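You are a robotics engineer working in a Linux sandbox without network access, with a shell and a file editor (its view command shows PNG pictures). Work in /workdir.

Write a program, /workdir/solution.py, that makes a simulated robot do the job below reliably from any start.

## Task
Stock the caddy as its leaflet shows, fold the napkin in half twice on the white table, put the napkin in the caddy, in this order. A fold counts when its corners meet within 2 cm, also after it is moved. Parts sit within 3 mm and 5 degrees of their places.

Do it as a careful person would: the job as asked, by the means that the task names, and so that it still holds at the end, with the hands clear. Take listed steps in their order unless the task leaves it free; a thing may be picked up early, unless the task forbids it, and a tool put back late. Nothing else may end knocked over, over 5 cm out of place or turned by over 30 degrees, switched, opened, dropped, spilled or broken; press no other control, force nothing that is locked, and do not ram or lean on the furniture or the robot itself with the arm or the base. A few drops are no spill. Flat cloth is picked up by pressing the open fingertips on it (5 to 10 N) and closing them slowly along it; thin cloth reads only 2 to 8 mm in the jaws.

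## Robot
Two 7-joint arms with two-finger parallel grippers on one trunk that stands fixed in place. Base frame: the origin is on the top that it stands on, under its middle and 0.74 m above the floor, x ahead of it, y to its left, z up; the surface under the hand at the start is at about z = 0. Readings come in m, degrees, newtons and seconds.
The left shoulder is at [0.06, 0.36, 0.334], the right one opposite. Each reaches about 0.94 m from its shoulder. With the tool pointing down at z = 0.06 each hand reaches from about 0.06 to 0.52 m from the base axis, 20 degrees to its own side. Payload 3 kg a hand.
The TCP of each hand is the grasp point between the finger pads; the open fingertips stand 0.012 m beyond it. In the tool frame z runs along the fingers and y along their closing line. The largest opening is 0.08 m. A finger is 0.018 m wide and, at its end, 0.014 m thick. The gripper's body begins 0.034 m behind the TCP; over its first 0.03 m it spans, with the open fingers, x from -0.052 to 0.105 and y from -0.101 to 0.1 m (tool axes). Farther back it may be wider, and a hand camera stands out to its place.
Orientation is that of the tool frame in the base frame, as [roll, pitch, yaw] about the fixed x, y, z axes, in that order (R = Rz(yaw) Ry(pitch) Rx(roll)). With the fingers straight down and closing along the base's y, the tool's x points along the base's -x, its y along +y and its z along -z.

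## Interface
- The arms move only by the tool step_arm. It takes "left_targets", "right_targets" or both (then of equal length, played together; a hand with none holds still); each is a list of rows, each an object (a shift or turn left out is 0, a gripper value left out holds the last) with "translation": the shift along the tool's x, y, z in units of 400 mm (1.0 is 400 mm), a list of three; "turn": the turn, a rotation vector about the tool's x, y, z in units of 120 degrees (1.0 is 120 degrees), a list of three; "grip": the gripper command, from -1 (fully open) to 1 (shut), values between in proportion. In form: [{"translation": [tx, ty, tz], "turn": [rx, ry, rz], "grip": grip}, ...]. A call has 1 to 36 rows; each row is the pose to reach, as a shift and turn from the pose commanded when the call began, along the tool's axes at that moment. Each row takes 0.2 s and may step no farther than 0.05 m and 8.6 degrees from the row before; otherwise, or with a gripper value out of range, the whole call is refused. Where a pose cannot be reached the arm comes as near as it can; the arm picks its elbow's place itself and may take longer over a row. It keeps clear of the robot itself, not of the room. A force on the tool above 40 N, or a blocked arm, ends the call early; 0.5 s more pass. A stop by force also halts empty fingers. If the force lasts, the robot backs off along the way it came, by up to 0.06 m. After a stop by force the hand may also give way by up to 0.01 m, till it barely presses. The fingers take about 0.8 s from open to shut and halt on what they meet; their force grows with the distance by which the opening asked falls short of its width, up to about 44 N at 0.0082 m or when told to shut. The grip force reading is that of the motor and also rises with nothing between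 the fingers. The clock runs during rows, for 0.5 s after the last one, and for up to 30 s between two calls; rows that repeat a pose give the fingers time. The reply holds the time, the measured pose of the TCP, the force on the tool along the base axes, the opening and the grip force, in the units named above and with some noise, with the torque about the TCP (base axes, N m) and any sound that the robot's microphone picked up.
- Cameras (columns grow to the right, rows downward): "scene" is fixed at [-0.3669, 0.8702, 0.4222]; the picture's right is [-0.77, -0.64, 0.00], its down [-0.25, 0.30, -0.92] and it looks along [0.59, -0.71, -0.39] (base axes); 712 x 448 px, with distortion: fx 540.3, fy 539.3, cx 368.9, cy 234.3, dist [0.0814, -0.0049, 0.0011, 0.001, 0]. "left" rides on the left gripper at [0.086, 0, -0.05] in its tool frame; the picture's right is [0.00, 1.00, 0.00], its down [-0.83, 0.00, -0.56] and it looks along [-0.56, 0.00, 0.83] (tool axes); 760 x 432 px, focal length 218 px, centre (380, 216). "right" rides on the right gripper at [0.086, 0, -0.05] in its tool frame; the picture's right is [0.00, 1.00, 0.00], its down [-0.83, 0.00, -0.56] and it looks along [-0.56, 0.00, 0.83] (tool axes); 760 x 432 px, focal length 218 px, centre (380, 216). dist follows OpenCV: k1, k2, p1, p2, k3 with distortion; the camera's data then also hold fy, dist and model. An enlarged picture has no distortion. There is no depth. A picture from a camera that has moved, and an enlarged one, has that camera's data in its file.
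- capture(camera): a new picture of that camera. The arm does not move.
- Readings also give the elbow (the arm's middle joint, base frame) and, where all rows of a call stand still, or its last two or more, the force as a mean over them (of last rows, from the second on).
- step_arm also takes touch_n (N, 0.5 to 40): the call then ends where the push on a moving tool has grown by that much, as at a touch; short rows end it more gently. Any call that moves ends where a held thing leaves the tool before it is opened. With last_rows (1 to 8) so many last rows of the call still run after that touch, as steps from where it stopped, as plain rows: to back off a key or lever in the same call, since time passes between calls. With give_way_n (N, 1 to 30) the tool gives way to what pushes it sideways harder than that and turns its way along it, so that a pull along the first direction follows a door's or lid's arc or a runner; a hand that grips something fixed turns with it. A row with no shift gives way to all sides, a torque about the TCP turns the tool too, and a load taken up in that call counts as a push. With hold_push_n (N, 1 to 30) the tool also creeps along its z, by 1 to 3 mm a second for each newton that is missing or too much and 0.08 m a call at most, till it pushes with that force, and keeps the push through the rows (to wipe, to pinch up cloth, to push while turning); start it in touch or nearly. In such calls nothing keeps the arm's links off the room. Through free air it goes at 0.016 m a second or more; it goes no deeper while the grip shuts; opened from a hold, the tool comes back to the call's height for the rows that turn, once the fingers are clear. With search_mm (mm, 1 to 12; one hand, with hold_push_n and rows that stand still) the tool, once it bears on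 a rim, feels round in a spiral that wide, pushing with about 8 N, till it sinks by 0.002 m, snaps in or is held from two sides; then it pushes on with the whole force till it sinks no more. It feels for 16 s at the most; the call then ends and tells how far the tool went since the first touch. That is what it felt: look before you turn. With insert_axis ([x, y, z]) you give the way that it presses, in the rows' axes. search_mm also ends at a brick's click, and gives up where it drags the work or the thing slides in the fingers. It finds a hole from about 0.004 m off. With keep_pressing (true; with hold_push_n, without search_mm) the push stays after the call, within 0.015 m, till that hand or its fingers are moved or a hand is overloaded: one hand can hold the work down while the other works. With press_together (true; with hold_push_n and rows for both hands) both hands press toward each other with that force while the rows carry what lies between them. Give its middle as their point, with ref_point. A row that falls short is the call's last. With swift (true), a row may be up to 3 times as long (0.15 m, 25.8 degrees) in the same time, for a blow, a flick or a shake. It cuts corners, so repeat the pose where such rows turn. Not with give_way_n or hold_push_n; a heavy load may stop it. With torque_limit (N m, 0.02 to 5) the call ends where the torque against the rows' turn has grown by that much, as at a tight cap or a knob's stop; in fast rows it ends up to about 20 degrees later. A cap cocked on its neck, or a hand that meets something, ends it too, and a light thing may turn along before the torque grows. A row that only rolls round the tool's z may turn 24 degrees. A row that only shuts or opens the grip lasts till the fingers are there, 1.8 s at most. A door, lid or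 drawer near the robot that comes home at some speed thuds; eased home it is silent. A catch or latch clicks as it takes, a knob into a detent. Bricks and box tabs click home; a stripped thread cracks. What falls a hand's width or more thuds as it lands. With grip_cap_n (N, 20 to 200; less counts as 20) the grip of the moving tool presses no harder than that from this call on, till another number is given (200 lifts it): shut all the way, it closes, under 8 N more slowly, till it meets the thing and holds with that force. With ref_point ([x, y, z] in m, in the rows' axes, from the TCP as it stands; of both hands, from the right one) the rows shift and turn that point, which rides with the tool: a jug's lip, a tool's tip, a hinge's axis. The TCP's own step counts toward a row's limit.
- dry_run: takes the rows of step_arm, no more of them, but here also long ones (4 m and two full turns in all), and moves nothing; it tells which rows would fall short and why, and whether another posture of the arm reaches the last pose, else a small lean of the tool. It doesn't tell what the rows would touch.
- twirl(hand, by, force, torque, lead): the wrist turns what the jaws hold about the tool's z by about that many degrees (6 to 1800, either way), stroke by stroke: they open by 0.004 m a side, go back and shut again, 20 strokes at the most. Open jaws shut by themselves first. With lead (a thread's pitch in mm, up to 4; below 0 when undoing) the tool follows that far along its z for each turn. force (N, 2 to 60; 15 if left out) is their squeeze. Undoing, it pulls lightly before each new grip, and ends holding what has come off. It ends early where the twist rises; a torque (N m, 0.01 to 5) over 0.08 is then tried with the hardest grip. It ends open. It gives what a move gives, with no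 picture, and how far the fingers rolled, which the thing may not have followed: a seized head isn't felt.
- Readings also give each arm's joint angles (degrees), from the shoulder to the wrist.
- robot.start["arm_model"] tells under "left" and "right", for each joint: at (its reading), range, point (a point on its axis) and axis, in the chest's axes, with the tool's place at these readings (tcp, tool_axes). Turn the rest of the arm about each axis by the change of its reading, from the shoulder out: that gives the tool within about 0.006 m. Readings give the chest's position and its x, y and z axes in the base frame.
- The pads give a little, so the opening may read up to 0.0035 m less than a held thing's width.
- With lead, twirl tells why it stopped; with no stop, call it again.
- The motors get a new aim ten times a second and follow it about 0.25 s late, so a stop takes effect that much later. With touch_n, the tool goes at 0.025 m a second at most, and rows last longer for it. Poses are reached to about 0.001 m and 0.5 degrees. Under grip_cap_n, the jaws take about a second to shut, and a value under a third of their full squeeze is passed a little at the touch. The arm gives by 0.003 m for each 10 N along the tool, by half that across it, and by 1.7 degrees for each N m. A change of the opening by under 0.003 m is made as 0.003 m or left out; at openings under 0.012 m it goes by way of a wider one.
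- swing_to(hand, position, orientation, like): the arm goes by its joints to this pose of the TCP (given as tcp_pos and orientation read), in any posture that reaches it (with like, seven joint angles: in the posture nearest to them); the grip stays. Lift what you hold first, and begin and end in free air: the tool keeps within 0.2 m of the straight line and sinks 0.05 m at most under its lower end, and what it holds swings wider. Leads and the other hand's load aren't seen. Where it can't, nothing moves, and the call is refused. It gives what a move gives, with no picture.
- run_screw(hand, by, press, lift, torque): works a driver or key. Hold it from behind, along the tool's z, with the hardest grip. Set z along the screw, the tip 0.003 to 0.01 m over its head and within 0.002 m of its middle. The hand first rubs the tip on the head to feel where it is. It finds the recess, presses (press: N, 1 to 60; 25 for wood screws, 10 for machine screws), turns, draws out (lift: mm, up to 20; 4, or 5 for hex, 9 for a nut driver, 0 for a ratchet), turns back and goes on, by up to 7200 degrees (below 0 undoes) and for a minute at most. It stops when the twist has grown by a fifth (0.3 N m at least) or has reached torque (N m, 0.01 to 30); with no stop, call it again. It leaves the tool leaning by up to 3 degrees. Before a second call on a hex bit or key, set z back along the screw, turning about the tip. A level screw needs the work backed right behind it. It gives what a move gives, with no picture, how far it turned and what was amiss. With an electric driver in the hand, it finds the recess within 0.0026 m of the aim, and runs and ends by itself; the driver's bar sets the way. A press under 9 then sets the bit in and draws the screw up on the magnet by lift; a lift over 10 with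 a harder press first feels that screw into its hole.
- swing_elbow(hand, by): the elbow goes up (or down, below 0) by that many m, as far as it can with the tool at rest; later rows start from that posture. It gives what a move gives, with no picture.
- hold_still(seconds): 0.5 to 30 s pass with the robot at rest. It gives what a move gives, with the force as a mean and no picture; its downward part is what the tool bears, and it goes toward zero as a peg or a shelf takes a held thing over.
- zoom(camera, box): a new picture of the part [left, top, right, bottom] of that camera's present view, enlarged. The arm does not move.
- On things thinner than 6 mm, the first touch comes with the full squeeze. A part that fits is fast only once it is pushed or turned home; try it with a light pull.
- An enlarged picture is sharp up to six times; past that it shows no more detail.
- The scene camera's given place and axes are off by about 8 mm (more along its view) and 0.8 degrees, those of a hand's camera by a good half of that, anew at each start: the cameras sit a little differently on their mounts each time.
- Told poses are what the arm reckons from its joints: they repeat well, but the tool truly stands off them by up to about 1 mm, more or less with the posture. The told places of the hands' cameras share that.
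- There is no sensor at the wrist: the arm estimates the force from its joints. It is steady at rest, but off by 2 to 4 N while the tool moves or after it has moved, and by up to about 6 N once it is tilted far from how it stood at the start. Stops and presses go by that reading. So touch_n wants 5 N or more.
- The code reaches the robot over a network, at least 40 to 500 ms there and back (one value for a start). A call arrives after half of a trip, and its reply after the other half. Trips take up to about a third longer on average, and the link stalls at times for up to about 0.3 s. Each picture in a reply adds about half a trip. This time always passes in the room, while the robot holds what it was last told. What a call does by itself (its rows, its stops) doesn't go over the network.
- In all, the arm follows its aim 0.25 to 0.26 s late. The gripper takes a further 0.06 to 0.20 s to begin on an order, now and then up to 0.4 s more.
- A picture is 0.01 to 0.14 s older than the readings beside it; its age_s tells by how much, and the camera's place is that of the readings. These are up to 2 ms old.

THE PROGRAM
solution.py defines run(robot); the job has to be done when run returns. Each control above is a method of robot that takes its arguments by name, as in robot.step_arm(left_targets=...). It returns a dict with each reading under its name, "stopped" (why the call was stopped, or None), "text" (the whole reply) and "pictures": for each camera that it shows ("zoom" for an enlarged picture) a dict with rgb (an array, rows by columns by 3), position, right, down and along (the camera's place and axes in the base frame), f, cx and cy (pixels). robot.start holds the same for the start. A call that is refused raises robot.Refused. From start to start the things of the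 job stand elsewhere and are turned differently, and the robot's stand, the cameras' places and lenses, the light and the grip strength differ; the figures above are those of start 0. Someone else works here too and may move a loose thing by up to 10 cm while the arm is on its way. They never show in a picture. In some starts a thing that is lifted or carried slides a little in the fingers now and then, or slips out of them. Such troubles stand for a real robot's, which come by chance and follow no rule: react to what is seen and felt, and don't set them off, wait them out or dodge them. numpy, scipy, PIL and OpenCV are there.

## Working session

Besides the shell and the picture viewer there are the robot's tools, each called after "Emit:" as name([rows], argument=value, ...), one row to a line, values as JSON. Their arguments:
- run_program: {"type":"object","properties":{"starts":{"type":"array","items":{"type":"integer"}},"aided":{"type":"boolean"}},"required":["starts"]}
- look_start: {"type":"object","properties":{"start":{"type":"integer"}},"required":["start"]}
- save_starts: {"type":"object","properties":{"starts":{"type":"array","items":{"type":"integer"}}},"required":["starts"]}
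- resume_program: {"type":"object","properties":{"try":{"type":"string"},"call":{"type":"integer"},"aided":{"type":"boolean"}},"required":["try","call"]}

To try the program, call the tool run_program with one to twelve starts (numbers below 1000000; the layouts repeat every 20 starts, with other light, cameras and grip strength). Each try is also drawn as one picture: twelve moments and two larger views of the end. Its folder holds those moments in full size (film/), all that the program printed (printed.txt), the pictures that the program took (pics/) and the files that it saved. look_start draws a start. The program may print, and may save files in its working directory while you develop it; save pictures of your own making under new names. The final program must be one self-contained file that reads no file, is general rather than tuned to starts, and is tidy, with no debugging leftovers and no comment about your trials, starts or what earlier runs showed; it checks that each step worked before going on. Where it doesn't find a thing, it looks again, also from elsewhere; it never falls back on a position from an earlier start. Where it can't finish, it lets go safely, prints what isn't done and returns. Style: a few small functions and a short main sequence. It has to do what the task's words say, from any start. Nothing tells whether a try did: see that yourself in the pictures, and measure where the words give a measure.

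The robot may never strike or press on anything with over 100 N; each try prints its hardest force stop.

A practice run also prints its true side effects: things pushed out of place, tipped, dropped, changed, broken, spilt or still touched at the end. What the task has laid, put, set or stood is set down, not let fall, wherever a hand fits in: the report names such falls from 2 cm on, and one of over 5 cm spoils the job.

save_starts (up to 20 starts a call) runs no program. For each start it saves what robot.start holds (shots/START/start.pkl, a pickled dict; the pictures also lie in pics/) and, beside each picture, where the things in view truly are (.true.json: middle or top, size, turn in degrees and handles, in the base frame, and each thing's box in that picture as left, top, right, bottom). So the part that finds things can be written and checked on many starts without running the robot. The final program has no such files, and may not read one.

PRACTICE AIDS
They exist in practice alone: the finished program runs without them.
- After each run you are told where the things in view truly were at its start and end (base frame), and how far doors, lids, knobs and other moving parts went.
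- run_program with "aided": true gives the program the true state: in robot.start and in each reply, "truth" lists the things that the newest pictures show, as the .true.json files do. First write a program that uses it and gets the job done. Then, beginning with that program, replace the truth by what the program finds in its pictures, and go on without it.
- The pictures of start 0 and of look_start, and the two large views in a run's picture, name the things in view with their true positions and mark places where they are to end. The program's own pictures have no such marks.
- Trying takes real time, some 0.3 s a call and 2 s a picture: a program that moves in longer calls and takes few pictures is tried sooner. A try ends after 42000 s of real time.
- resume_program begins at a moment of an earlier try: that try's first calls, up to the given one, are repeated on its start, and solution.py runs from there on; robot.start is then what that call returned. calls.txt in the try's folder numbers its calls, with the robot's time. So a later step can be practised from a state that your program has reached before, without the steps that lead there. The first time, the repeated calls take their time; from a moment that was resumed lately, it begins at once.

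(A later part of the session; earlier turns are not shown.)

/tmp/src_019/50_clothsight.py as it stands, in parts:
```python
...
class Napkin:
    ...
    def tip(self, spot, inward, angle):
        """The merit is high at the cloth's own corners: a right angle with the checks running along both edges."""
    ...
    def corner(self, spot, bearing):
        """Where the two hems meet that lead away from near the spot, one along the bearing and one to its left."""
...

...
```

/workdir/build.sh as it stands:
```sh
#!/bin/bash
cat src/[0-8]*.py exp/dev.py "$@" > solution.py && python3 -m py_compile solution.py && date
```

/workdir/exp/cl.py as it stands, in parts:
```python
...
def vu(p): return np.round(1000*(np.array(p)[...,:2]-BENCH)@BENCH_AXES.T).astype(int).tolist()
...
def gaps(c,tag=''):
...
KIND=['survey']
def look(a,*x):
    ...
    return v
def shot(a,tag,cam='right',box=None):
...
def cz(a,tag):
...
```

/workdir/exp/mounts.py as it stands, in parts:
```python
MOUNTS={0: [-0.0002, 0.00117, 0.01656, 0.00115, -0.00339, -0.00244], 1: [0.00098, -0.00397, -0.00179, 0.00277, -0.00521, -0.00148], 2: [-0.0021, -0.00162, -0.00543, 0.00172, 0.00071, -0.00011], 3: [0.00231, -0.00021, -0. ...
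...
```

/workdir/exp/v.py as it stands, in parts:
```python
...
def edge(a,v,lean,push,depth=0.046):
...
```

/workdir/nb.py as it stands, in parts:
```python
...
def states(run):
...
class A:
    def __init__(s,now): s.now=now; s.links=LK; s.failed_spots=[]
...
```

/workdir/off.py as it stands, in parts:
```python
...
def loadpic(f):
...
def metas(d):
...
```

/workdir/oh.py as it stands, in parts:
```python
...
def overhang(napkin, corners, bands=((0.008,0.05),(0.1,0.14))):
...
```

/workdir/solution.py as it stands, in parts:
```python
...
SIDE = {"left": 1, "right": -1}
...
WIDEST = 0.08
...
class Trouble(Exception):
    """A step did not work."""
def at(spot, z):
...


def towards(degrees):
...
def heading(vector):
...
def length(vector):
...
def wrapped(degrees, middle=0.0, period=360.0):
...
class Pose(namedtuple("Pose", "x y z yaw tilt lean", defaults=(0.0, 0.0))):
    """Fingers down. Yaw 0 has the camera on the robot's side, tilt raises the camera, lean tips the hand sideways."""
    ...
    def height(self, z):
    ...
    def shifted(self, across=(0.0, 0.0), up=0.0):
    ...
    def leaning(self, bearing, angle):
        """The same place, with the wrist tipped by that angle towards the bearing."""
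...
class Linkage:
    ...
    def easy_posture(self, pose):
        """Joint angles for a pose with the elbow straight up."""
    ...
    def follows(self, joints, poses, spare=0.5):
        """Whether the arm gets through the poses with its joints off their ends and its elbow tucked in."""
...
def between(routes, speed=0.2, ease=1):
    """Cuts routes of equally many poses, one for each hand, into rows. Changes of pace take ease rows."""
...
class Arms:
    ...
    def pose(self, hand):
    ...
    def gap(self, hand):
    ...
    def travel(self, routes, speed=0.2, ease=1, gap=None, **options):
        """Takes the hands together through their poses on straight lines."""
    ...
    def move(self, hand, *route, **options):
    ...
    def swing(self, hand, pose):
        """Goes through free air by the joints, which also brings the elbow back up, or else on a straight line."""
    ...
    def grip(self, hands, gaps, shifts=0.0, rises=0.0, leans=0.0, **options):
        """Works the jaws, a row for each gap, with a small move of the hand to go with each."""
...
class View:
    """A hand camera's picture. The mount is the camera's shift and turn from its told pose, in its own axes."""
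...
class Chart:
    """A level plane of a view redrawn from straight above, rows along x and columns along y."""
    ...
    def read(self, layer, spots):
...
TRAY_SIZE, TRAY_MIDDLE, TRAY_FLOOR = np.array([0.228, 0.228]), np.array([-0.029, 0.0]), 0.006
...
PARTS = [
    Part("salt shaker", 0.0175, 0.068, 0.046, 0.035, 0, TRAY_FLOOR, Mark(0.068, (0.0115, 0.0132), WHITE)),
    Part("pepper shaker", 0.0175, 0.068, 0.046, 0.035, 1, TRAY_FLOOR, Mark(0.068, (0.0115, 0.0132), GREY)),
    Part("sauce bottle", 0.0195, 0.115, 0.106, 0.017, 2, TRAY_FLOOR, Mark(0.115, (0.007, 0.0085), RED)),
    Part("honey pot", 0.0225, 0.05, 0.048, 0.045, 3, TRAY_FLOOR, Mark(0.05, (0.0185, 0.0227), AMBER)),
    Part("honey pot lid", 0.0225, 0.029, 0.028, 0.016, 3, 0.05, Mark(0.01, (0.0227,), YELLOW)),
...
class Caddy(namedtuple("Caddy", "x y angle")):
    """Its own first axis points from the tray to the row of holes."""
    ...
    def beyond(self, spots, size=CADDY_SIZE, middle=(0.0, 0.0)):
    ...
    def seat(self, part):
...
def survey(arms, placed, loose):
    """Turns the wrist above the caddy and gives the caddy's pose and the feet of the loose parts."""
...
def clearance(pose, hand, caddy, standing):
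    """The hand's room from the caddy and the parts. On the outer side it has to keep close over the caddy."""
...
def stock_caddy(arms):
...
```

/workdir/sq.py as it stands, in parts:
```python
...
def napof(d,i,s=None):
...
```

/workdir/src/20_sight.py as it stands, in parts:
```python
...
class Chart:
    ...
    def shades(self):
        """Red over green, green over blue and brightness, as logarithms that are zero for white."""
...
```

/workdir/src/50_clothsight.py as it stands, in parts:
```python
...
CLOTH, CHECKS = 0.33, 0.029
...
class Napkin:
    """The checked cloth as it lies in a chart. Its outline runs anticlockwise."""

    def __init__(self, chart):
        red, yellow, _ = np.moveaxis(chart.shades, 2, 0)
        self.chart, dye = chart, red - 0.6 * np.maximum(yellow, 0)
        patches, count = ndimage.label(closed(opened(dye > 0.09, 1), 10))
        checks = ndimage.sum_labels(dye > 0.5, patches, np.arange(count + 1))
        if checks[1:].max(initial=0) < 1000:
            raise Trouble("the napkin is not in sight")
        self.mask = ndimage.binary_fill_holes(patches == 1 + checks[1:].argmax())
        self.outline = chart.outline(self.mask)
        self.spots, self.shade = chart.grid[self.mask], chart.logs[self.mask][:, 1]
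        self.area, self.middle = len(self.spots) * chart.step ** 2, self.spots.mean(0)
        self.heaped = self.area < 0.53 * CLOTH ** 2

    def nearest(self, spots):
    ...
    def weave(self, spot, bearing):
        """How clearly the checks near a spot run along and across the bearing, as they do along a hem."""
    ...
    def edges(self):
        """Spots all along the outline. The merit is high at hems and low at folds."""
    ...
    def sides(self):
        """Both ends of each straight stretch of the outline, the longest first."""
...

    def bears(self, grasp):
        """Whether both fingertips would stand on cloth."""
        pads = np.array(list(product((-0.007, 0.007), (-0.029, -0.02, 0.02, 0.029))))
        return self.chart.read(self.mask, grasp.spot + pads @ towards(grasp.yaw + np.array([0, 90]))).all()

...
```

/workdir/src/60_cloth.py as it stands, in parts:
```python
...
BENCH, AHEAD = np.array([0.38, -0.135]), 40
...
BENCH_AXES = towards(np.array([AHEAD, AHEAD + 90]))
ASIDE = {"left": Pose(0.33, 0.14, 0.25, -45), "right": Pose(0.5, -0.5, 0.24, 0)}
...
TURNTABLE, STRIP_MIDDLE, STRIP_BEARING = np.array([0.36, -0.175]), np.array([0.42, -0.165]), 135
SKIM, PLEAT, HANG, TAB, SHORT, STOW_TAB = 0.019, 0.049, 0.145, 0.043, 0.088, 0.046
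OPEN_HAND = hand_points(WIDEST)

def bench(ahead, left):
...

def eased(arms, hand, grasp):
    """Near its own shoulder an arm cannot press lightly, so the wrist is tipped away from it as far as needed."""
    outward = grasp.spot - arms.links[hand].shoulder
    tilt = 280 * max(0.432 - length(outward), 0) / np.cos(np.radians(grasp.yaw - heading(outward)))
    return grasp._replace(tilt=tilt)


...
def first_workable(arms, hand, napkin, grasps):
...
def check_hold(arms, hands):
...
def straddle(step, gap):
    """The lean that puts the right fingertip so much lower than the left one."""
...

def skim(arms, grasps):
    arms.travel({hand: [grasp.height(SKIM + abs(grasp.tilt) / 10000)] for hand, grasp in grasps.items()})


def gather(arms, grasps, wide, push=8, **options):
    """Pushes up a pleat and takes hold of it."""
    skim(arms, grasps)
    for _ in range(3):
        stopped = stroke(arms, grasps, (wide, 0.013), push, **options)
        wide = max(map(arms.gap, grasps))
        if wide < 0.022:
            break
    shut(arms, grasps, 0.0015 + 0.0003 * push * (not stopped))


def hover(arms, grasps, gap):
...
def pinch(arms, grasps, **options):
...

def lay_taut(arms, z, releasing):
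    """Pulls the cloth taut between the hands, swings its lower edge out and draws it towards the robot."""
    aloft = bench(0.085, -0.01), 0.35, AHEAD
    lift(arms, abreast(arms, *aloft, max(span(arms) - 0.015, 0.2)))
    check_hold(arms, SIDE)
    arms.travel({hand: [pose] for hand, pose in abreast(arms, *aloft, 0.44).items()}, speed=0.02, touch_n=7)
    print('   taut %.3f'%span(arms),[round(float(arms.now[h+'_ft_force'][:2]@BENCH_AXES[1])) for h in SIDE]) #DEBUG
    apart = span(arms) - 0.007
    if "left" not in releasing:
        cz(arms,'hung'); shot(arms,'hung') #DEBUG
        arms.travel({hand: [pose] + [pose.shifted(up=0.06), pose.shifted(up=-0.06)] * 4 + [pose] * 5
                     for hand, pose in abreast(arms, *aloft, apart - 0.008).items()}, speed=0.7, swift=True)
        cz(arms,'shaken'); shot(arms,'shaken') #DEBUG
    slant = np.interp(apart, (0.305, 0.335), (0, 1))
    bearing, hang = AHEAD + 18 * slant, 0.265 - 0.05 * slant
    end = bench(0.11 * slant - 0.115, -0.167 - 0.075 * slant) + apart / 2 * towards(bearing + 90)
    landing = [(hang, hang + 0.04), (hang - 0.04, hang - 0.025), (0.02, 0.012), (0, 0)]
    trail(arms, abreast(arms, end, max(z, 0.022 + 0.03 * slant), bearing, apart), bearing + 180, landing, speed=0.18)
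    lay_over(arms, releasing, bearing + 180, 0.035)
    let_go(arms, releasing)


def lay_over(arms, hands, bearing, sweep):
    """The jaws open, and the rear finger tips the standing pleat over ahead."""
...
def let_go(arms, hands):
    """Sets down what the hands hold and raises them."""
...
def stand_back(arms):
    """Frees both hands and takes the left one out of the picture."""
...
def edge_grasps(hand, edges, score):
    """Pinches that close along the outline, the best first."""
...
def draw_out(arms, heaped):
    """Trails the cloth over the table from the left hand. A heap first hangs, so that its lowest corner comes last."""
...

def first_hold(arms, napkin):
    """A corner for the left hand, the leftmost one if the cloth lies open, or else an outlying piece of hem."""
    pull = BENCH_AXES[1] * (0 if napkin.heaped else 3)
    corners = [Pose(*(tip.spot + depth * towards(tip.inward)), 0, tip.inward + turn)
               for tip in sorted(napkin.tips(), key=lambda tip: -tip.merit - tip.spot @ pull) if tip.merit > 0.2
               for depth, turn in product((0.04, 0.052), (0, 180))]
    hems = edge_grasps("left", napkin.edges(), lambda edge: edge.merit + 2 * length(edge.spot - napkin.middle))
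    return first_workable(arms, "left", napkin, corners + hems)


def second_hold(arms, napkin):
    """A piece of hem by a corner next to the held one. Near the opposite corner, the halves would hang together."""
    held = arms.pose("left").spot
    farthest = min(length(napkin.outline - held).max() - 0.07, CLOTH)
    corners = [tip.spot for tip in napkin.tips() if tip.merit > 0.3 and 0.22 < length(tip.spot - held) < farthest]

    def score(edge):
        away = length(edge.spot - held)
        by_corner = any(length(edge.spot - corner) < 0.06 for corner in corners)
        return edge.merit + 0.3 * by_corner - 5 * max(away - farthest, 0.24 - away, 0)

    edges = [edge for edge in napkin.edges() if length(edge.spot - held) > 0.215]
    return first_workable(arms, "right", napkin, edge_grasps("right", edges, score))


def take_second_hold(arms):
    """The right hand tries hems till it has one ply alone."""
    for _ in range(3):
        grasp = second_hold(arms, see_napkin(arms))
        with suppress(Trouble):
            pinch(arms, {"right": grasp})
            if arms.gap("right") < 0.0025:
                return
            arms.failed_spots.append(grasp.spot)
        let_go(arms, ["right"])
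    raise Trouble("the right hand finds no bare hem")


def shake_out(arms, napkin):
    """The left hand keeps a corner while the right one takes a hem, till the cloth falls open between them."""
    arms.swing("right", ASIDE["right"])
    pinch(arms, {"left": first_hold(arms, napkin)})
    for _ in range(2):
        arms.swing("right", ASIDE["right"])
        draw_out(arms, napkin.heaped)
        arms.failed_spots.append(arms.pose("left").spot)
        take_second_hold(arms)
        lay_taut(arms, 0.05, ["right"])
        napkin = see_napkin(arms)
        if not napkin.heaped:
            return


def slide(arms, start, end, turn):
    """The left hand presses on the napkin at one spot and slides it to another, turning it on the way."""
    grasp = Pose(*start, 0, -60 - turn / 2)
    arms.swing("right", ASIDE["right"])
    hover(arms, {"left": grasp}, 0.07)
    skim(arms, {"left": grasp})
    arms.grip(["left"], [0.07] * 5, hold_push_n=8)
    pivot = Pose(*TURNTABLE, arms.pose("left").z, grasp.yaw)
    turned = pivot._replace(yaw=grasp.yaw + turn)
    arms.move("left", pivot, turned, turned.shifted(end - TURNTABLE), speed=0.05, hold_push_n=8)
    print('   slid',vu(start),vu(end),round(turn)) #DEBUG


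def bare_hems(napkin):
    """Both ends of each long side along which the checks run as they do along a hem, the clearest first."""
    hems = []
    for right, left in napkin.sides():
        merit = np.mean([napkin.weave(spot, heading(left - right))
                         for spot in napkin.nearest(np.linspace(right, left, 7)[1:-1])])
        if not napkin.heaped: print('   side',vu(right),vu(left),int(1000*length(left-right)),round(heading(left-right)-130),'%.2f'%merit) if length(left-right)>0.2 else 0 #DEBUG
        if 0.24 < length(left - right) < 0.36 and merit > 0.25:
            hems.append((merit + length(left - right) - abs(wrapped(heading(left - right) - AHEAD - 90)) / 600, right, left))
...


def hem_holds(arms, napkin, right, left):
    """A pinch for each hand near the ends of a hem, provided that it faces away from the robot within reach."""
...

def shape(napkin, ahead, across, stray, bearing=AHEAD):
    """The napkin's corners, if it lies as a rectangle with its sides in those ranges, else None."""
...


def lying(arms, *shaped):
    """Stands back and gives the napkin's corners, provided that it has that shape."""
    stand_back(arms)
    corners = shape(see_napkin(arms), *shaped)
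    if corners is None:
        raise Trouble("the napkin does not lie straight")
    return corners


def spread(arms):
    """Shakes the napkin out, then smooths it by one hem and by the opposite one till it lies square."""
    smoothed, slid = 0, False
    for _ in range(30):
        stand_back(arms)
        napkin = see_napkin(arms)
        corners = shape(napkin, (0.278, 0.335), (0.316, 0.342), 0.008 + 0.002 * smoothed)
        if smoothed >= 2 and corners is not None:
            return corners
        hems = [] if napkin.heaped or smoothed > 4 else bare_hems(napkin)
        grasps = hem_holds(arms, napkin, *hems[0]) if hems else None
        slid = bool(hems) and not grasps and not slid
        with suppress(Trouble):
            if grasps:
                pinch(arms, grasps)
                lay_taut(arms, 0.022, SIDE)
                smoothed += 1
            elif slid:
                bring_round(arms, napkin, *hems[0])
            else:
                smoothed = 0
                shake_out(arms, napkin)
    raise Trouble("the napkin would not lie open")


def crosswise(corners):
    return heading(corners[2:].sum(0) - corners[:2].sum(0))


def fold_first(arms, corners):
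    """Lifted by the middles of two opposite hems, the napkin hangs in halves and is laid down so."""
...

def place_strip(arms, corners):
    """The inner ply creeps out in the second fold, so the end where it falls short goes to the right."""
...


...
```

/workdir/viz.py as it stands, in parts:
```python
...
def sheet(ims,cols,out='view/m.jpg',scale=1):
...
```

```bash
cd /workdir && cp -r src src_bak_ctx16 && python3 - <<'E'
s=open('src/50_clothsight.py').read()
s=s.replace('''    def __init__(self, chart):
        red, yellow, _ = np.moveaxis(chart.shades, 2, 0)
        self.chart, dye = chart, red - 0.6 * np.maximum(yellow, 0)''','''    def __init__(self, chart, within=True):
        red, yellow, _ = np.moveaxis(chart.shades, 2, 0)
        self.chart, dye = chart, within * (red - 0.6 * np.maximum(yellow, 0))''')
s=s.replace('''    def bears(self, grasp):''','''    def overhang(self, corner, bearing):
        """Above zero where the checks show that a strip's upper ply sits askew, its hem shifted along the bearing."""
        along, inward = towards(bearing + np.array([0, 90])) @ (self.spots - corner).T
        waves = [(self.shade[band] - self.shade[band].mean())
                 @ np.exp(2j * np.pi / CHECKS * (along[band] - along[band].mean()))
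                 for band in (np.abs(inward - 0.029) < 0.021, np.abs(inward - 0.12) < 0.021)]
        return np.angle(waves[0] / waves[1])

    def bears(self, grasp):''')
open('src/50_clothsight.py','w').write(s)

s=open('src/60_cloth.py').read()
def rep(a,b):
    global s
    assert s.count(a)==1,a
    s=s.replace(a,b)
def cut(a,b,new):
    global s
    i,j=s.index(a),(s.index(b) if b else len(s)); s=s[:i]+new+s[j:]
rep('''SKIM, PLEAT, HANG, TAB, SHORT, STOW_TAB = 0.019, 0.049, 0.145, 0.043, 0.088, 0.046
''','''ANCHOR, LAUNCH, LAUNCH_BEARING = np.array([0.18, -0.04]), np.array([0.41, -0.15]), 72
SKIM, PLEAT, HANG, TAB = 0.019, 0.049, 0.145, 0.043
STRIP, SQUARE = ((0.14, 0.182), (0.29, 0.36), 0.03), ((0.13, 0.2), (0.13, 0.2), 0.03)
''')
rep('''def eased(''','''def see_tray(arms, caddy):
    """The napkin in or near the tray. The row of holes is left out of the picture, since the sauce is red too."""
    arms.move("right", Pose(*caddy.spot((0.06, 0.02)), 0.25, 0, 30))
    middle = caddy.spot(TRAY_MIDDLE)
    chart = Chart(look(arms, middle, 0.2, TRAY_FLOOR), middle, 0.2, TRAY_FLOOR + 0.004, 0.002)
    return Napkin(chart, caddy.beyond(chart.grid, np.array([0.16, 0.34]), (0.172, 0)) > 0)


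def eased(''')
cut('def skim(','def gather(','''def skimming(grasp):
    """The pose in which the fingertips pass just over cloth that lies at the grasp's height."""
    return grasp.shifted(up=SKIM + abs(grasp.tilt) / 10000)


''')
rep('''    skim(arms, grasps)
''','''    arms.travel({hand: [skimming(grasp)] for hand, grasp in grasps.items()})
''')
rep('''    skim(arms, {"left": grasp})
''','''    arms.move("left", skimming(grasp))
''')
rep('def lay_taut(arms, z, releasing):','def lay_taut(arms, z, releasing, shaking=True):')
rep('''    if "left" not in releasing:
        cz(arms,'hung'); shot(arms,'hung') #DEBUG
''','''    if shaking:
''')
rep('''        cz(arms,'shaken'); shot(arms,'shaken') #DEBUG
''','')
cut('def first_hold(','def second_hold(','''def corner_grasps(tips):
    return [Pose(*(tip.spot + depth * towards(tip.inward)), 0, tip.inward + turn) for tip in tips if tip.merit > 0.2
            for depth, turn in product((0.04, 0.052), (0, 180))]


def first_hold(arms, napkin):
    """A corner for the left hand, the leftmost one if the cloth lies open, or else an outlying piece of hem."""
    pull = BENCH_AXES[1] * (0 if napkin.heaped else 3)
    corners = corner_grasps(sorted(napkin.tips(), key=lambda tip: -tip.merit - tip.spot @ pull))
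    hems = edge_grasps("left", napkin.edges(), lambda edge: edge.merit + 2 * length(edge.spot - napkin.middle))
    return first_workable(arms, "left", napkin, corners + hems)


''')
cut('def take_second_hold(','def slide(','''def take_second_hold(arms):
    """The right hand tries hems till it has one ply alone."""
    for _ in range(3):
        grasp = second_hold(arms, see_napkin(arms))
        with suppress(Trouble):
            pinch(arms, {"right": grasp})
            if arms.gap("right") < 0.0025:
                return
            arms.failed_spots.append(grasp.spot)
        let_go(arms, ["right"])
    raise Trouble("the right hand finds no bare hem")


def next_corner(arms, napkin):
    """A pinch at the corner where the hem from the left hand's corner ends, if that lies bare."""
    held = arms.pose("left").spot
    tips = sorted(napkin.tips(), key=lambda tip: -heading(tip.spot - held))
    tips = [tip for tip in tips if 0.19 < length(tip.spot - held) < 0.325 and heading(tip.spot - held) > -40]
    return first_workable(arms, "right", napkin, corner_grasps(tips))


def shake_out(arms, napkin):
    """The left hand keeps a corner. Laid out with any piece of hem, the cloth bares the next corner for the right."""
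    arms.swing("right", ASIDE["right"])
    pinch(arms, {"left": first_hold(arms, napkin)})
    for heaped in (napkin.heaped, True):
        arms.swing("right", ASIDE["right"])
        draw_out(arms, heaped)
        arms.failed_spots.append(arms.pose("left").spot)
        take_second_hold(arms)
        lay_taut(arms, 0.05, ["right"])
        arms.move("left", arms.pose("left").shifted(ANCHOR - arms.pose("left").spot), speed=0.1)
        grasp = next_corner(arms, see_napkin(arms))
        if grasp:
            pinch(arms, {"right": grasp})
            return lay_taut(arms, 0.022, SIDE)
    raise Trouble("no second corner came bare")


''')
cut('def bare_hems(','def shape(','''def hem_holds(arms, napkin):
    """A pinch for each hand near the ends of a long hem that faces away from the robot, or None."""
    for right, left in napkin.sides():
        bearing, long = heading(left - right), length(left - right)
        if napkin.heaped or not 0.24 < long < 0.36 or abs(wrapped(bearing - AHEAD - 80)) > 40:
            continue
        merit = np.mean([napkin.weave(spot, bearing) for spot in napkin.nearest(np.linspace(right, left, 7)[1:-1])])
        grasps = {}
        for hand, end in (("right", right), ("left", left)):
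            spots = napkin.nearest(end - SIDE[hand] * np.arange(0.016, 0.08, 0.004)[:, None] * towards(bearing))
            grasps[hand] = first_workable(arms, hand, napkin, [
                Pose(*(spot + 0.034 * towards(bearing + 90)), 0, bearing - 180) for spot in spots])
        print('   hem',vu(right),vu(left),int(1000*long),round(bearing-130),'%.2f'%merit,[bool(g) for g in grasps.values()]) #DEBUG
        if (merit > 0.25 and all(grasps.values())
                and length(grasps["left"].spot - grasps["right"].spot) > max(0.205, long - 0.08)):
            return grasps
    return None


''')
cut('def lying(','def crosswise(','''def lying(arms, *shaped):
    """Stands back and gives the napkin and its corners, provided that it has that shape."""
    stand_back(arms)
    napkin = see_napkin(arms)
    corners = shape(napkin, *shaped)
    if corners is None:
        raise Trouble("the napkin does not lie straight")
    return napkin, corners


def spread(arms):
    """Shakes the napkin out, then smooths it by its far hem till it lies square. Gives its corners."""
    smoothed = 0
    for _ in range(12):
        stand_back(arms)
        napkin = see_napkin(arms)
        corners = shape(napkin, (0.278, 0.335), (0.316, 0.342), 0.008 + 0.002 * smoothed)
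        if smoothed >= 2 and corners is not None:
            return corners
        grasps = hem_holds(arms, napkin) if smoothed < 5 else None
        if not grasps and not first_hold(arms, napkin):
            break
        with suppress(Trouble):
            if grasps:
                pinch(arms, grasps)
                lay_taut(arms, 0.022, SIDE, shaking=False)
            else:
                smoothed = 0
                shake_out(arms, napkin)
            smoothed += 1
    raise Trouble("the napkin would not lie open")


''')
cut('def place_strip(',None,'''def place_strip(arms, napkin, corners):
    """The inner ply creeps out in the second fold, so the end where it falls short goes to the right."""
    turn = wrapped(STRIP_BEARING - crosswise(corners))
    print('   overhang %.1f'%(napkin.overhang(corners[1], crosswise(corners))*29/6.283)) #DEBUG
    slide(arms, corners.mean(0), STRIP_MIDDLE, turn - 180 * (napkin.overhang(corners[1], crosswise(corners)) < 0))


def brush(arms, starts, way):
    """The fingertips pass close over the cloth, which pushes curls and rucks out over its edge."""
    arms.travel({hand: [arms.pose(hand).shifted(up=0.03), skimming(start).shifted(up=0.04), skimming(start)]
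                 for hand, start in starts.items()}, gap=0.014)
    arms.travel({hand: [skimming(start).shifted(way)] for hand, start in starts.items()}, speed=0.08)
    cz(arms,'brushed') #DEBUG


def fold_second(arms, corners):
    """Both hands take the right end by its corners, turn it over, set it down low and brush it flat."""
    left, along = towards(crosswise(corners)), towards(heading(corners[1] - corners[0]))
    near = Pose(*(corners[0] + 0.022 * along + (TAB - 0.0285) * left), 0, crosswise(corners) - 90, 0, 2)
    grasps = {"right": near, "left": near.shifted(0.125 * along)._replace(tilt=33)}
    runs = {"right": corners[3] - corners[0], "left": corners[2] - corners[1]}
    for hand in grasps:
        arms.swing(hand, grasps[hand].shifted(0.035 * SIDE[hand] * along, 0.115))
    arms.travel({hand: [grasp.height(0.045)] for hand, grasp in grasps.items()}, gap=0.057)
    gather(arms, grasps, 0.057, pinning=left)
    cz(arms,'pinched') #DEBUG
    arc = towards(np.arange(30, 181, 25)) * (-0.5, 1) + (0.5, 0)
    arms.travel({hand: [arms.pose(hand)._replace(z=0.025 + 0.005 * share + 0.1 * rise, lean=0)
                        .shifted(share * (run - 2 * TAB * left)).leaning(crosswise(corners), 16 * min(1, 1.2 * share))
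                        for share, rise in arc] for hand, run in runs.items()}, speed=0.12)
    check_hold(arms, SIDE)
    cz(arms,'down') #DEBUG
    arms.grip(SIDE, [0.04])
    arms.travel({hand: [arms.pose(hand).shifted(0.06 * left, 0.006)] for hand in SIDE}, speed=0.1)
    cz(arms,'swept') #DEBUG
    for _ in range(2):
        brush(arms, {hand: grasps[hand].shifted(run - 0.115 * left, -0.0005) for hand, run in runs.items()}, 0.135 * left)
    arms.travel({hand: [grasps[hand].shifted(run).height(0.07), grasps[hand].shifted(0.9 * run).height(0.15)]
                 for hand, run in runs.items()}, gap=WIDEST)


def stow(arms, corners, caddy):
    """Takes the folded napkin by its second crease and draws it low over the caddy's rim into the tray."""
    yaw = heading(corners[1] - corners[0])
    inward = towards(yaw + 90)
    grasps = {"right": Pose(*(corners[:2].mean(0) + 0.0155 * inward), 0, yaw, 20, straddle(0.002, 0.061))}
    hover(arms, grasps, 0.061)
    gather(arms, grasps, 0.061, pinning=inward, step=0.002)
    gaps(shot(arms,'pinch3')) #DEBUG
    gate = Pose(*caddy.spot(TRAY_MIDDLE + (0, 0.17)), 0.05, caddy.angle - 8, 20)
    inside = Pose(*caddy.spot(TRAY_MIDDLE + (0, -0.02)), 0.05, caddy.angle, 20, -8)
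    end = Pose(*caddy.spot(TRAY_MIDDLE + (0, -0.05)), 0.032, caddy.angle, 20, -14)
    arms.move("right", arms.pose("right").height(0.03), gate, speed=0.07)
    check_hold(arms, ["right"])
    arms.move("right", inside, end, speed=0.07)
    lay_over(arms, ["right"], caddy.angle - 90, 0.025)
    arms.move("right", arms.pose("right").shifted(up=0.05), end.height(0.2))


def fetch(arms, caddy):
    """The right hand brings the napkin to the bench from in or near the caddy."""
    napkin, standing = see_tray(arms, caddy), {part: caddy.seat(part) for part in PARTS}
    depths = ndimage.distance_transform_edt(napkin.mask)[napkin.mask]
    for spot, yaw in product(napkin.spots[np.argsort(-depths)[::25]], (0, -25)):
        grasp = eased(arms, "right", Pose(*spot, TRAY_FLOOR * (caddy.beyond(spot) < 0), yaw))
        if grasp.tilt < 36 and clearance(grasp.shifted(up=0.014), OPEN_HAND, caddy, standing) > 0.003:
            break
    else:
        raise Trouble("the napkin cannot be handled where it lies")
    arms.move("right", grasp.height(0.25), grasp.height(0.05), gap=PLEAT)
    gather(arms, {"right": grasp}, PLEAT)
    arms.move("right", grasp.height(0.33), Pose(*BENCH, 0.3, 0), Pose(*bench(0, 0.03), 0.05, 0), speed=0.14)
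''')
open('src/60_cloth.py','w').write(s)
E
cat > exp/e25.py <<'E'
def close(a,q,k):
    KIND[0]=k; look(a,q.mean(0),0.13,0); gaps(corners(a),k); KIND[0]='spread'
def main(a):
    global CAP
    CAP=1100
    a.swing('left',ASIDE['left'])
    caddy=stock_caddy(a); a.move('right',a.pose('right').height(0.22),gap=WIDEST); print('MOUNT',a.mount.round(5).tolist(),caddy)
    for _ in range(8):
      try:
        KIND[0]='spread'; fold_first(a,spread(a)); KIND[0]='fold1'
        place_strip(a,*lying(a,*STRIP))
        fold_second(a,lying(a,*STRIP)[1]); KIND[0]='fold2'
        q=lying(a,*SQUARE)[1]; close(a,q,'close2')
        slide(a,q.mean(0),LAUNCH,wrapped(LAUNCH_BEARING-crosswise(q))); stand_back(a)
        KIND[0]='survey'; caddy=survey(a,PARTS,[])[0]; print('CADDY',caddy,a.mount.round(5).tolist()); KIND[0]='fold3'
        stow(a,lying(a,*SQUARE,LAUNCH_BEARING-90)[1],caddy); KIND[0]='tray'
        n=see_tray(a,caddy); gaps(corners(a),'TRAY'); q=shape(n,*SQUARE,caddy.angle); print('TIME',a.now['time_s'],None if q is None else caddy.beyond(q,TRAY_SIZE,TRAY_MIDDLE))
        KIND[0]='fetch'; fetch(a,caddy)
      except Trouble:
        if a.pose('right').y<-0.35 and a.pose('right').z<0.2: a.grip(['right'],[0.04]); a.move('right',a.pose('right').height(0.25))
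_see=see_napkin
def see_napkin(a):
    n=_see(a); print("   A%.2f"%(n.area/CLOTH**2))
    if KIND[0]!='spread': cz(a,KIND[0]); gaps(corners(a))
    return n
E
./build.sh exp/mounts.py exp/cl.py exp/e25.py && python3 names.py solution.py; cat > t16.py <<'E'
from nb import *
ok=0;n_=0
for d,i,now,tr in states('079'):
    now=dict(now); p=np.array(now['left_tcp_pos']); n=napof(d,i); a=A(now); held=p[:2].copy()
    tips=[t for t in n.tips() if t.merit>0.2 and 0.19<length(t.spot-held)<0.325 and heading(t.spot-held)>-40]
    sh=(ANCHOR-held); now['left_tcp_pos']=at(ANCHOR,0.05)
    g=first_workable(a,'right',n,corner_grasps(tips)); n_+=1; ok+=g is not None
    print(d[-2:],held.round(2),[round(heading(t.spot-held)) for t in tips],None if g is None else np.round(g,2)[[0,1,3,4]],end=' | ')
print(ok,n_)
d='runs/088_start19'; k,p,f,tr=metas(d)[-1]; caddy=Caddy(0.357,-0.52,0); m=caddy.spot(TRAY_MIDDLE)
ch=Chart(View(loadpic(f),np.array(MOUNTS[19])),m,0.2,0.01,0.002); n=Napkin(ch,caddy.beyond(ch.grid,np.array([0.16,0.34]),(0.172,0))>0)
q=shape(n,*SQUARE,0); print(q,n.area/CLOTH**2)
standing={part: caddy.seat(part) for part in PARTS}; depths = ndimage.distance_transform_edt(n.mask)[n.mask]
for j,(spot, yaw) in enumerate(product(n.spots[np.argsort(-depths)[::25]], (0, -25))):
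    g=eased(a,'right',Pose(*spot,0.006,yaw)); c=clearance(g.shifted(up=0.014),OPEN_HAND,caddy,standing)
    if j<8: print(np.round(g,3),c, LK['right'].follows(LK['right'].easy_posture(g.height(0.25)),between([[g.height(0.25),g.height(0.02),g.height(0.33),Pose(*BENCH,0.3,0),Pose(*bench(0,0.03),0.05,0)]])[0]))
E
python3 t16.py
```

```text
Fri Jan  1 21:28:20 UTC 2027
unused draglay; unused begin; 10 [ 0.22 -0.11] [] None | 10 [ 0.22 -0.12] [9] [ 0.44 -0.12 66.65  0.  ] | 10 [ 0.18 -0.1 ] [-39, 11] [   0.41   -0.09 -122.31   -0.  ] | 10 [ 0.22 -0.12] [-34] [ 0.44 -0.3  15.58 14.44] | 12 [ 0.23 -0.12] [7] [ 0.44 -0.13 57.92  0.  ] | 12 [ 0.23 -0.14] [18] None | 12 [ 0.21 -0.11] [26] [ 0.4  -0.05 68.55  0.  ] | 12 [ 0.24 -0.14] [26] [ 0.43 -0.08 78.55  0.  ] | 12 [ 0.22 -0.12] [3] [   0.43   -0.13 -136.47   -0.  ] | 12 [ 0.21 -0.1 ] [] None | 12 [ 0.23 -0.13] [] None | 12 [ 0.21 -0.11] [] None | 16 [ 0.25 -0.16] [42] [ 0.41 -0.06 99.55  0.  ] | 16 [ 0.24 -0.14] [32] [ 0.44 -0.04 68.55  0.  ] | 17 [ 0.19 -0.11] [10] [   0.42   -0.1  -124.58   -0.  ] | 18 [ 0.25 -0.16] [42] None | 18 [ 0.23 -0.13] [] None | 19 [ 0.24 -0.15] [] None | t2 [ 0.24 -0.14] [13] [ 0.47 -0.12 59.61  0.  ] | t2 [ 0.22 -0.13] [] None | t2 [ 0.23 -0.14] [6] [ 0.45 -0.14 51.08  0.  ] | t2 [ 0.24 -0.14] [26] [   0.41   -0.06 -143.05   -0.  ] | t2 [ 0.24 -0.14] [] None | t2 [ 0.19 -0.11] [] None | t3 [ 0.22 -0.12] [-6] [   0.44   -0.17 -143.95   -2.59] | t3 [ 0.19 -0.11] [-2] [ 0.43 -0.15 52.67  2.7 ] | t3 [ 0.23 -0.14] [] None | t3 [ 0.24 -0.15] [-6] [   0.48   -0.19 -154.39   -0.  ] | t3 [ 0.25 -0.16] [-21] [   0.49   -0.27 -172.74   -0.  ] | t3 [ 0.24 -0.15] [-20] [ 0.45 -0.26 37.1  10.03] | t5 [ 0.22 -0.12] [16] [   0.43   -0.09 -128.34   -0.  ] | t5 [ 0.25 -0.14] [13] [ 0.48 -0.12 59.61  0.  ] | t5 [ 0.24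 -0.14] [-6] [   0.45   -0.19 -140.44   -1.38] | t5 [ 0.22 -0.12] [25] [   0.42   -0.05 -130.31   -0.  ] | t5 [ 0.23 -0.13] [22] [ 0.45 -0.07 61.89  0.  ] | t5 [ 0.18 -0.11] [-11] [ 0.34 -0.16 17.25 25.37] | t6 [ 0.23 -0.13] [4] [ 0.47 -0.14 50.42  0.  ] | t6 [ 0.24 -0.15] [-18, 13] [   0.5    -0.27 -154.42   -0.  ] | t6 [ 0.22 -0.13] [-5, 8] [   0.46   -0.17 -148.57   -0.  ] | t6 [ 0.24 -0.14] [27] [ 0.46 -0.05 62.02  0.  ] | t6 [ 0.22 -0.12] [] None | t6 [ 0.22 -0.13] [-7] [   0.45   -0.17 -170.     -0.  ] | t7 [ 0.25 -0.16] [] None | t7 [ 0.21 -0.12] [14] [   0.38   -0.1  -131.28   -4.08] | t7 [ 0.2  -0.12] [1] [   0.4    -0.14 -130.     -8.31] | t7 [ 0.26 -0.17] [] None | t7 [ 0.25 -0.14] [-28, 32] [  0.47  -0.27 161.68  -3.21] | t9 [ 0.21 -0.11] [14] None | t9 [ 0.23 -0.13] [44] None | 32 49
   shape [125, 211, 243, 217] [0, 1, 9, 7] 28 dg -15
None 0.35746556473829194
[ 0.32 -0.48  0.01  0.   44.66  0.  ] 0.001097737974031291 True
[  0.32  -0.48   0.01 -25.    40.3    0.  ] 0.005426286729641863 True
[ 0.32 -0.49  0.01  0.   43.76  0.  ] 0.001807884349183251 True
[  0.32  -0.49   0.01 -25.    39.32   0.  ] 0.009375998926376264 True
[ 0.32 -0.51  0.01  0.   42.62  0.  ] 0.0030000000000000165 True
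[  0.32  -0.51   0.01 -25.    37.05   0.  ] 0.013686667639771569 True
[ 0.32 -0.52  0.01  0.   40.37  0.  ] 0.013000000000000025 True
[  0.32  -0.52   0.01 -25.    34.72   0.  ] 0.008857406254929194 True
```

```bash
cd /workdir && cat > t17.py <<'E'
from sq import *
print(LK['right'].model['range'][6],LK['left'].model['range'][6])
ims=[]
for d in ['runs/088_start19','runs/079_start17','runs/079_start19']:
    k,p,f,tr=metas(d)[-1]; caddy=Caddy(0.357,-0.52,0); m=caddy.spot(TRAY_MIDDLE)
    v=View(loadpic(f),np.array(MOUNTS[int(d.split('start')[1])])); ch=Chart(v,m,0.2,0.01,0.001)
    r,y,b=np.moveaxis(ch.shades,2,0); print(v.white,[ch.shades[i,j] for i,j in((100,200),(300,200),(200,100),(290,110),(200,20),(200,380))])
    g=lambda x:np.dstack([np.clip(x,0,1)*255]*3).astype(np.uint8)
    ims+=[ch.rgb.astype(np.uint8),g(r),g(y),g((r-0.6*np.maximum(y,0))*2)]
sheet(ims,4,scale=0.8)
E
python3 t17.py
```

```text
[-209.  119.] [-209.  119.]
[222. 211. 207.] [array([ 0.35,  0.5 , -1.15], dtype=float32), array([ 0.46,  1.33, -1.61], dtype=float32), array([ 0.47,  1.41, -1.64], dtype=float32), array([ 0.48,  1.38, -1.77], dtype=float32), array([ 0.07,  0.09, -0.87], dtype=float32), array([-0.  ,  0.  , -0.03], dtype=float32)]
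[202. 202. 196.] [array([ 0.39,  0.58, -1.21], dtype=float32), array([ 0.47,  1.29, -1.59], dtype=float32), array([ 0.43,  1.32, -1.42], dtype=float32), array([ 0.45,  1.21, -1.51], dtype=float32), array([ 0.06,  0.08, -0.81], dtype=float32), array([-0.  ,  0.  , -0.03], dtype=float32)]
[249. 238. 233.] [array([ 0.24,  0.23, -0.99], dtype=float32), array([ 0.44,  1.07, -1.46], dtype=float32), array([ 0.43,  1.02, -1.33], dtype=float32), array([ 0.44,  1.07, -1.46], dtype=float32), array([ 0.06,  0.06, -0.68], dtype=float32), array([ 0.  , -0.  , -0.01], dtype=float32)]
```

View /workdir/view/m.jpg

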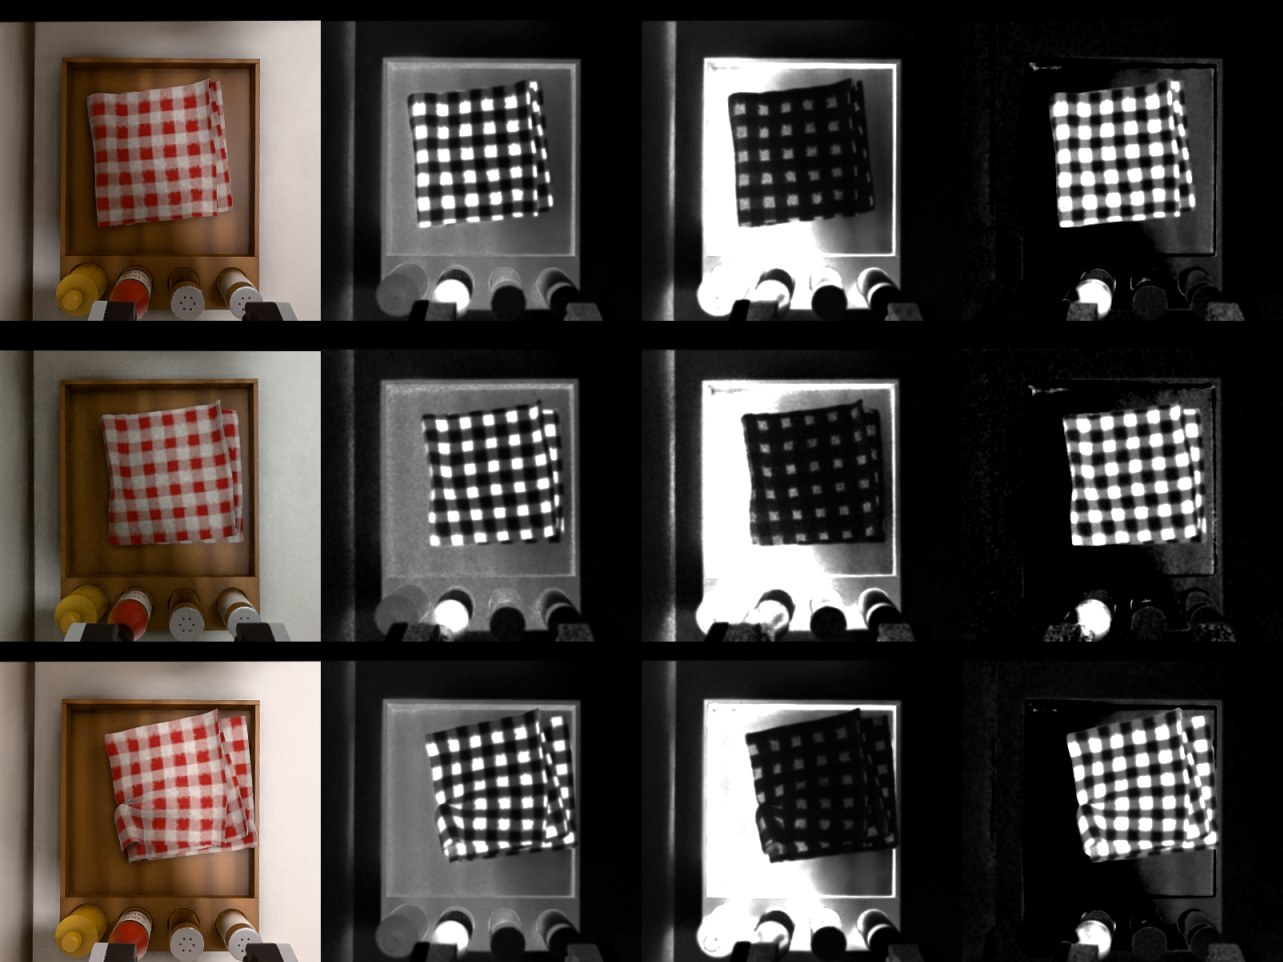

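```bash
cd /workdir && python3 - <<'E'
s=open('src/50_clothsight.py').read()
s=s.replace("def __init__(self, chart, within=True):","def __init__(self, chart, within=True, faintest=0.09):").replace("dye > 0.09, 1","dye > faintest, 1")
open('src/50_clothsight.py','w').write(s)
s=open('src/60_cloth.py').read()
s=s.replace("(0.172, 0)) > 0)","(0.172, 0)) > 0, 0.18)")
s=s.replace('''def corner_grasps(tips):''','''def corner_grasps(tips, turns=(0, 180)):''').replace("product((0.04, 0.052), (0, 180))","product((0.04, 0.052), turns)")
s=s.replace("heading(tip.spot - held) > -40]","heading(tip.spot - held) > -35]").replace('''napkin, corner_grasps(tips))''','''napkin, corner_grasps(tips, (180, 0, 135, 225)))''')
open('src/60_cloth.py','w').write(s)
E
cat > t17.py <<'E'
from sq import *
for d in ['runs/088_start19','runs/079_start17','runs/079_start19']:
    k,p,f,tr=metas(d)[-1]; caddy=Caddy(0.357,-0.52,0); m=caddy.spot(TRAY_MIDDLE)
    v=View(loadpic(f),np.array(MOUNTS[int(d.split('start')[1])])); ch=Chart(v,m,0.2,0.01,0.002)
    for th in (0.14,0.18,0.22):
        n=Napkin(ch,caddy.beyond(ch.grid,np.array([0.16,0.34]),(0.172,0))>0,th); print(th,round(n.area/CLOTH**2,3),end=''); shape(n,*SQUARE,0)
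E
python3 t17.py
./build.sh exp/mounts.py exp/cl.py exp/e25.py
```

```text
0.14 0.261   shape [162, 174, 170, 161] [4, 1, 6, 1] 7 dg 1
0.18 0.254   shape [162, 172, 164, 160] [5, 1, 9, 4] 8 dg -3
0.22 0.244   shape [163, 171, 153, 156] [4, 2, 8, 0] 16 dg -9
0.14 0.271   shape [158, 175, 174, 165] [2, 1, 3, 5] 40 dg -8
0.18 0.255   shape [159, 167, 168, 165] [1, 2, 4, 5] 12 dg 5
0.22 0.247   shape [158, 164, 165, 162] [1, 2, 4, 5] 5 dg 9
0.14 0.272   shape [157, 166, 183, 182] [0, 7, 2, 16] 12 dg 20
0.18 0.262   shape [155, 163, 175, 177] [1, 7, 1, 11] 9 dg 14
0.22 0.245   shape [145, 161, 166, 173] [1, 5, 1, 4] 9 dg 14
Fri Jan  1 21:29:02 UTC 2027
```

```bash
cd /workdir && ls src exp | head -80 && wc -l solution.py src/* && cat exp/e25.py
```

```text
exp:
_var.py
cl.py
dev.py
e12.py
e14.py
e15.py
e16.py
e17.py
e18.py
e19.py
e20.py
e21.py
e22.py
e23.py
e24.py
e25.py
f2.py
fold.py
mounts.py
old
p.py
v.py
v_fold2.py
w.py
w10.py
w2.py
w3.py
w4.py
w5.py
w6.py
w7.py
w8.py
w9.py
x1.py
y1.py
y2.py
y3.py

src:
10_motion.py
20_sight.py
30_parts.py
35_partsight.py
40_stock.py
50_clothsight.py
60_cloth.py
  1288 solution.py
   234 src/10_motion.py
    79 src/20_sight.py
    52 src/30_parts.py
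   106 src/35_partsight.py
   159 src/40_stock.py
    83 src/50_clothsight.py
   466 src/60_cloth.py
  2467 total
def close(a,q,k):
    KIND[0]=k; look(a,q.mean(0),0.13,0); gaps(corners(a),k); KIND[0]='spread'
def main(a):
    global CAP
    CAP=1100
    a.swing('left',ASIDE['left'])
    caddy=stock_caddy(a); a.move('right',a.pose('right').height(0.22),gap=WIDEST); print('MOUNT',a.mount.round(5).tolist(),caddy)
    for _ in range(8):
      try:
        KIND[0]='spread'; fold_first(a,spread(a)); KIND[0]='fold1'
        place_strip(a,*lying(a,*STRIP))
        fold_second(a,lying(a,*STRIP)[1]); KIND[0]='fold2'
        q=lying(a,*SQUARE)[1]; close(a,q,'close2')
        slide(a,q.mean(0),LAUNCH,wrapped(LAUNCH_BEARING-crosswise(q))); stand_back(a)
        KIND[0]='survey'; caddy=survey(a,PARTS,[])[0]; print('CADDY',caddy,a.mount.round(5).tolist()); KIND[0]='fold3'
        stow(a,lying(a,*SQUARE,LAUNCH_BEARING-90)[1],caddy); KIND[0]='tray'
        n=see_tray(a,caddy); gaps(corners(a),'TRAY'); q=shape(n,*SQUARE,caddy.angle); print('TIME',a.now['time_s'],None if q is None else caddy.beyond(q,TRAY_SIZE,TRAY_MIDDLE))
        KIND[0]='fetch'; fetch(a,caddy)
      except Trouble:
        if a.pose('right').y<-0.35 and a.pose('right').z<0.2: a.grip(['right'],[0.04]); a.move('right',a.pose('right').height(0.25))
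_see=see_napkin
def see_napkin(a):
    n=_see(a); print("   A%.2f"%(n.area/CLOTH**2))
    if KIND[0]!='spread': cz(a,KIND[0]); gaps(corners(a))
    return n
```

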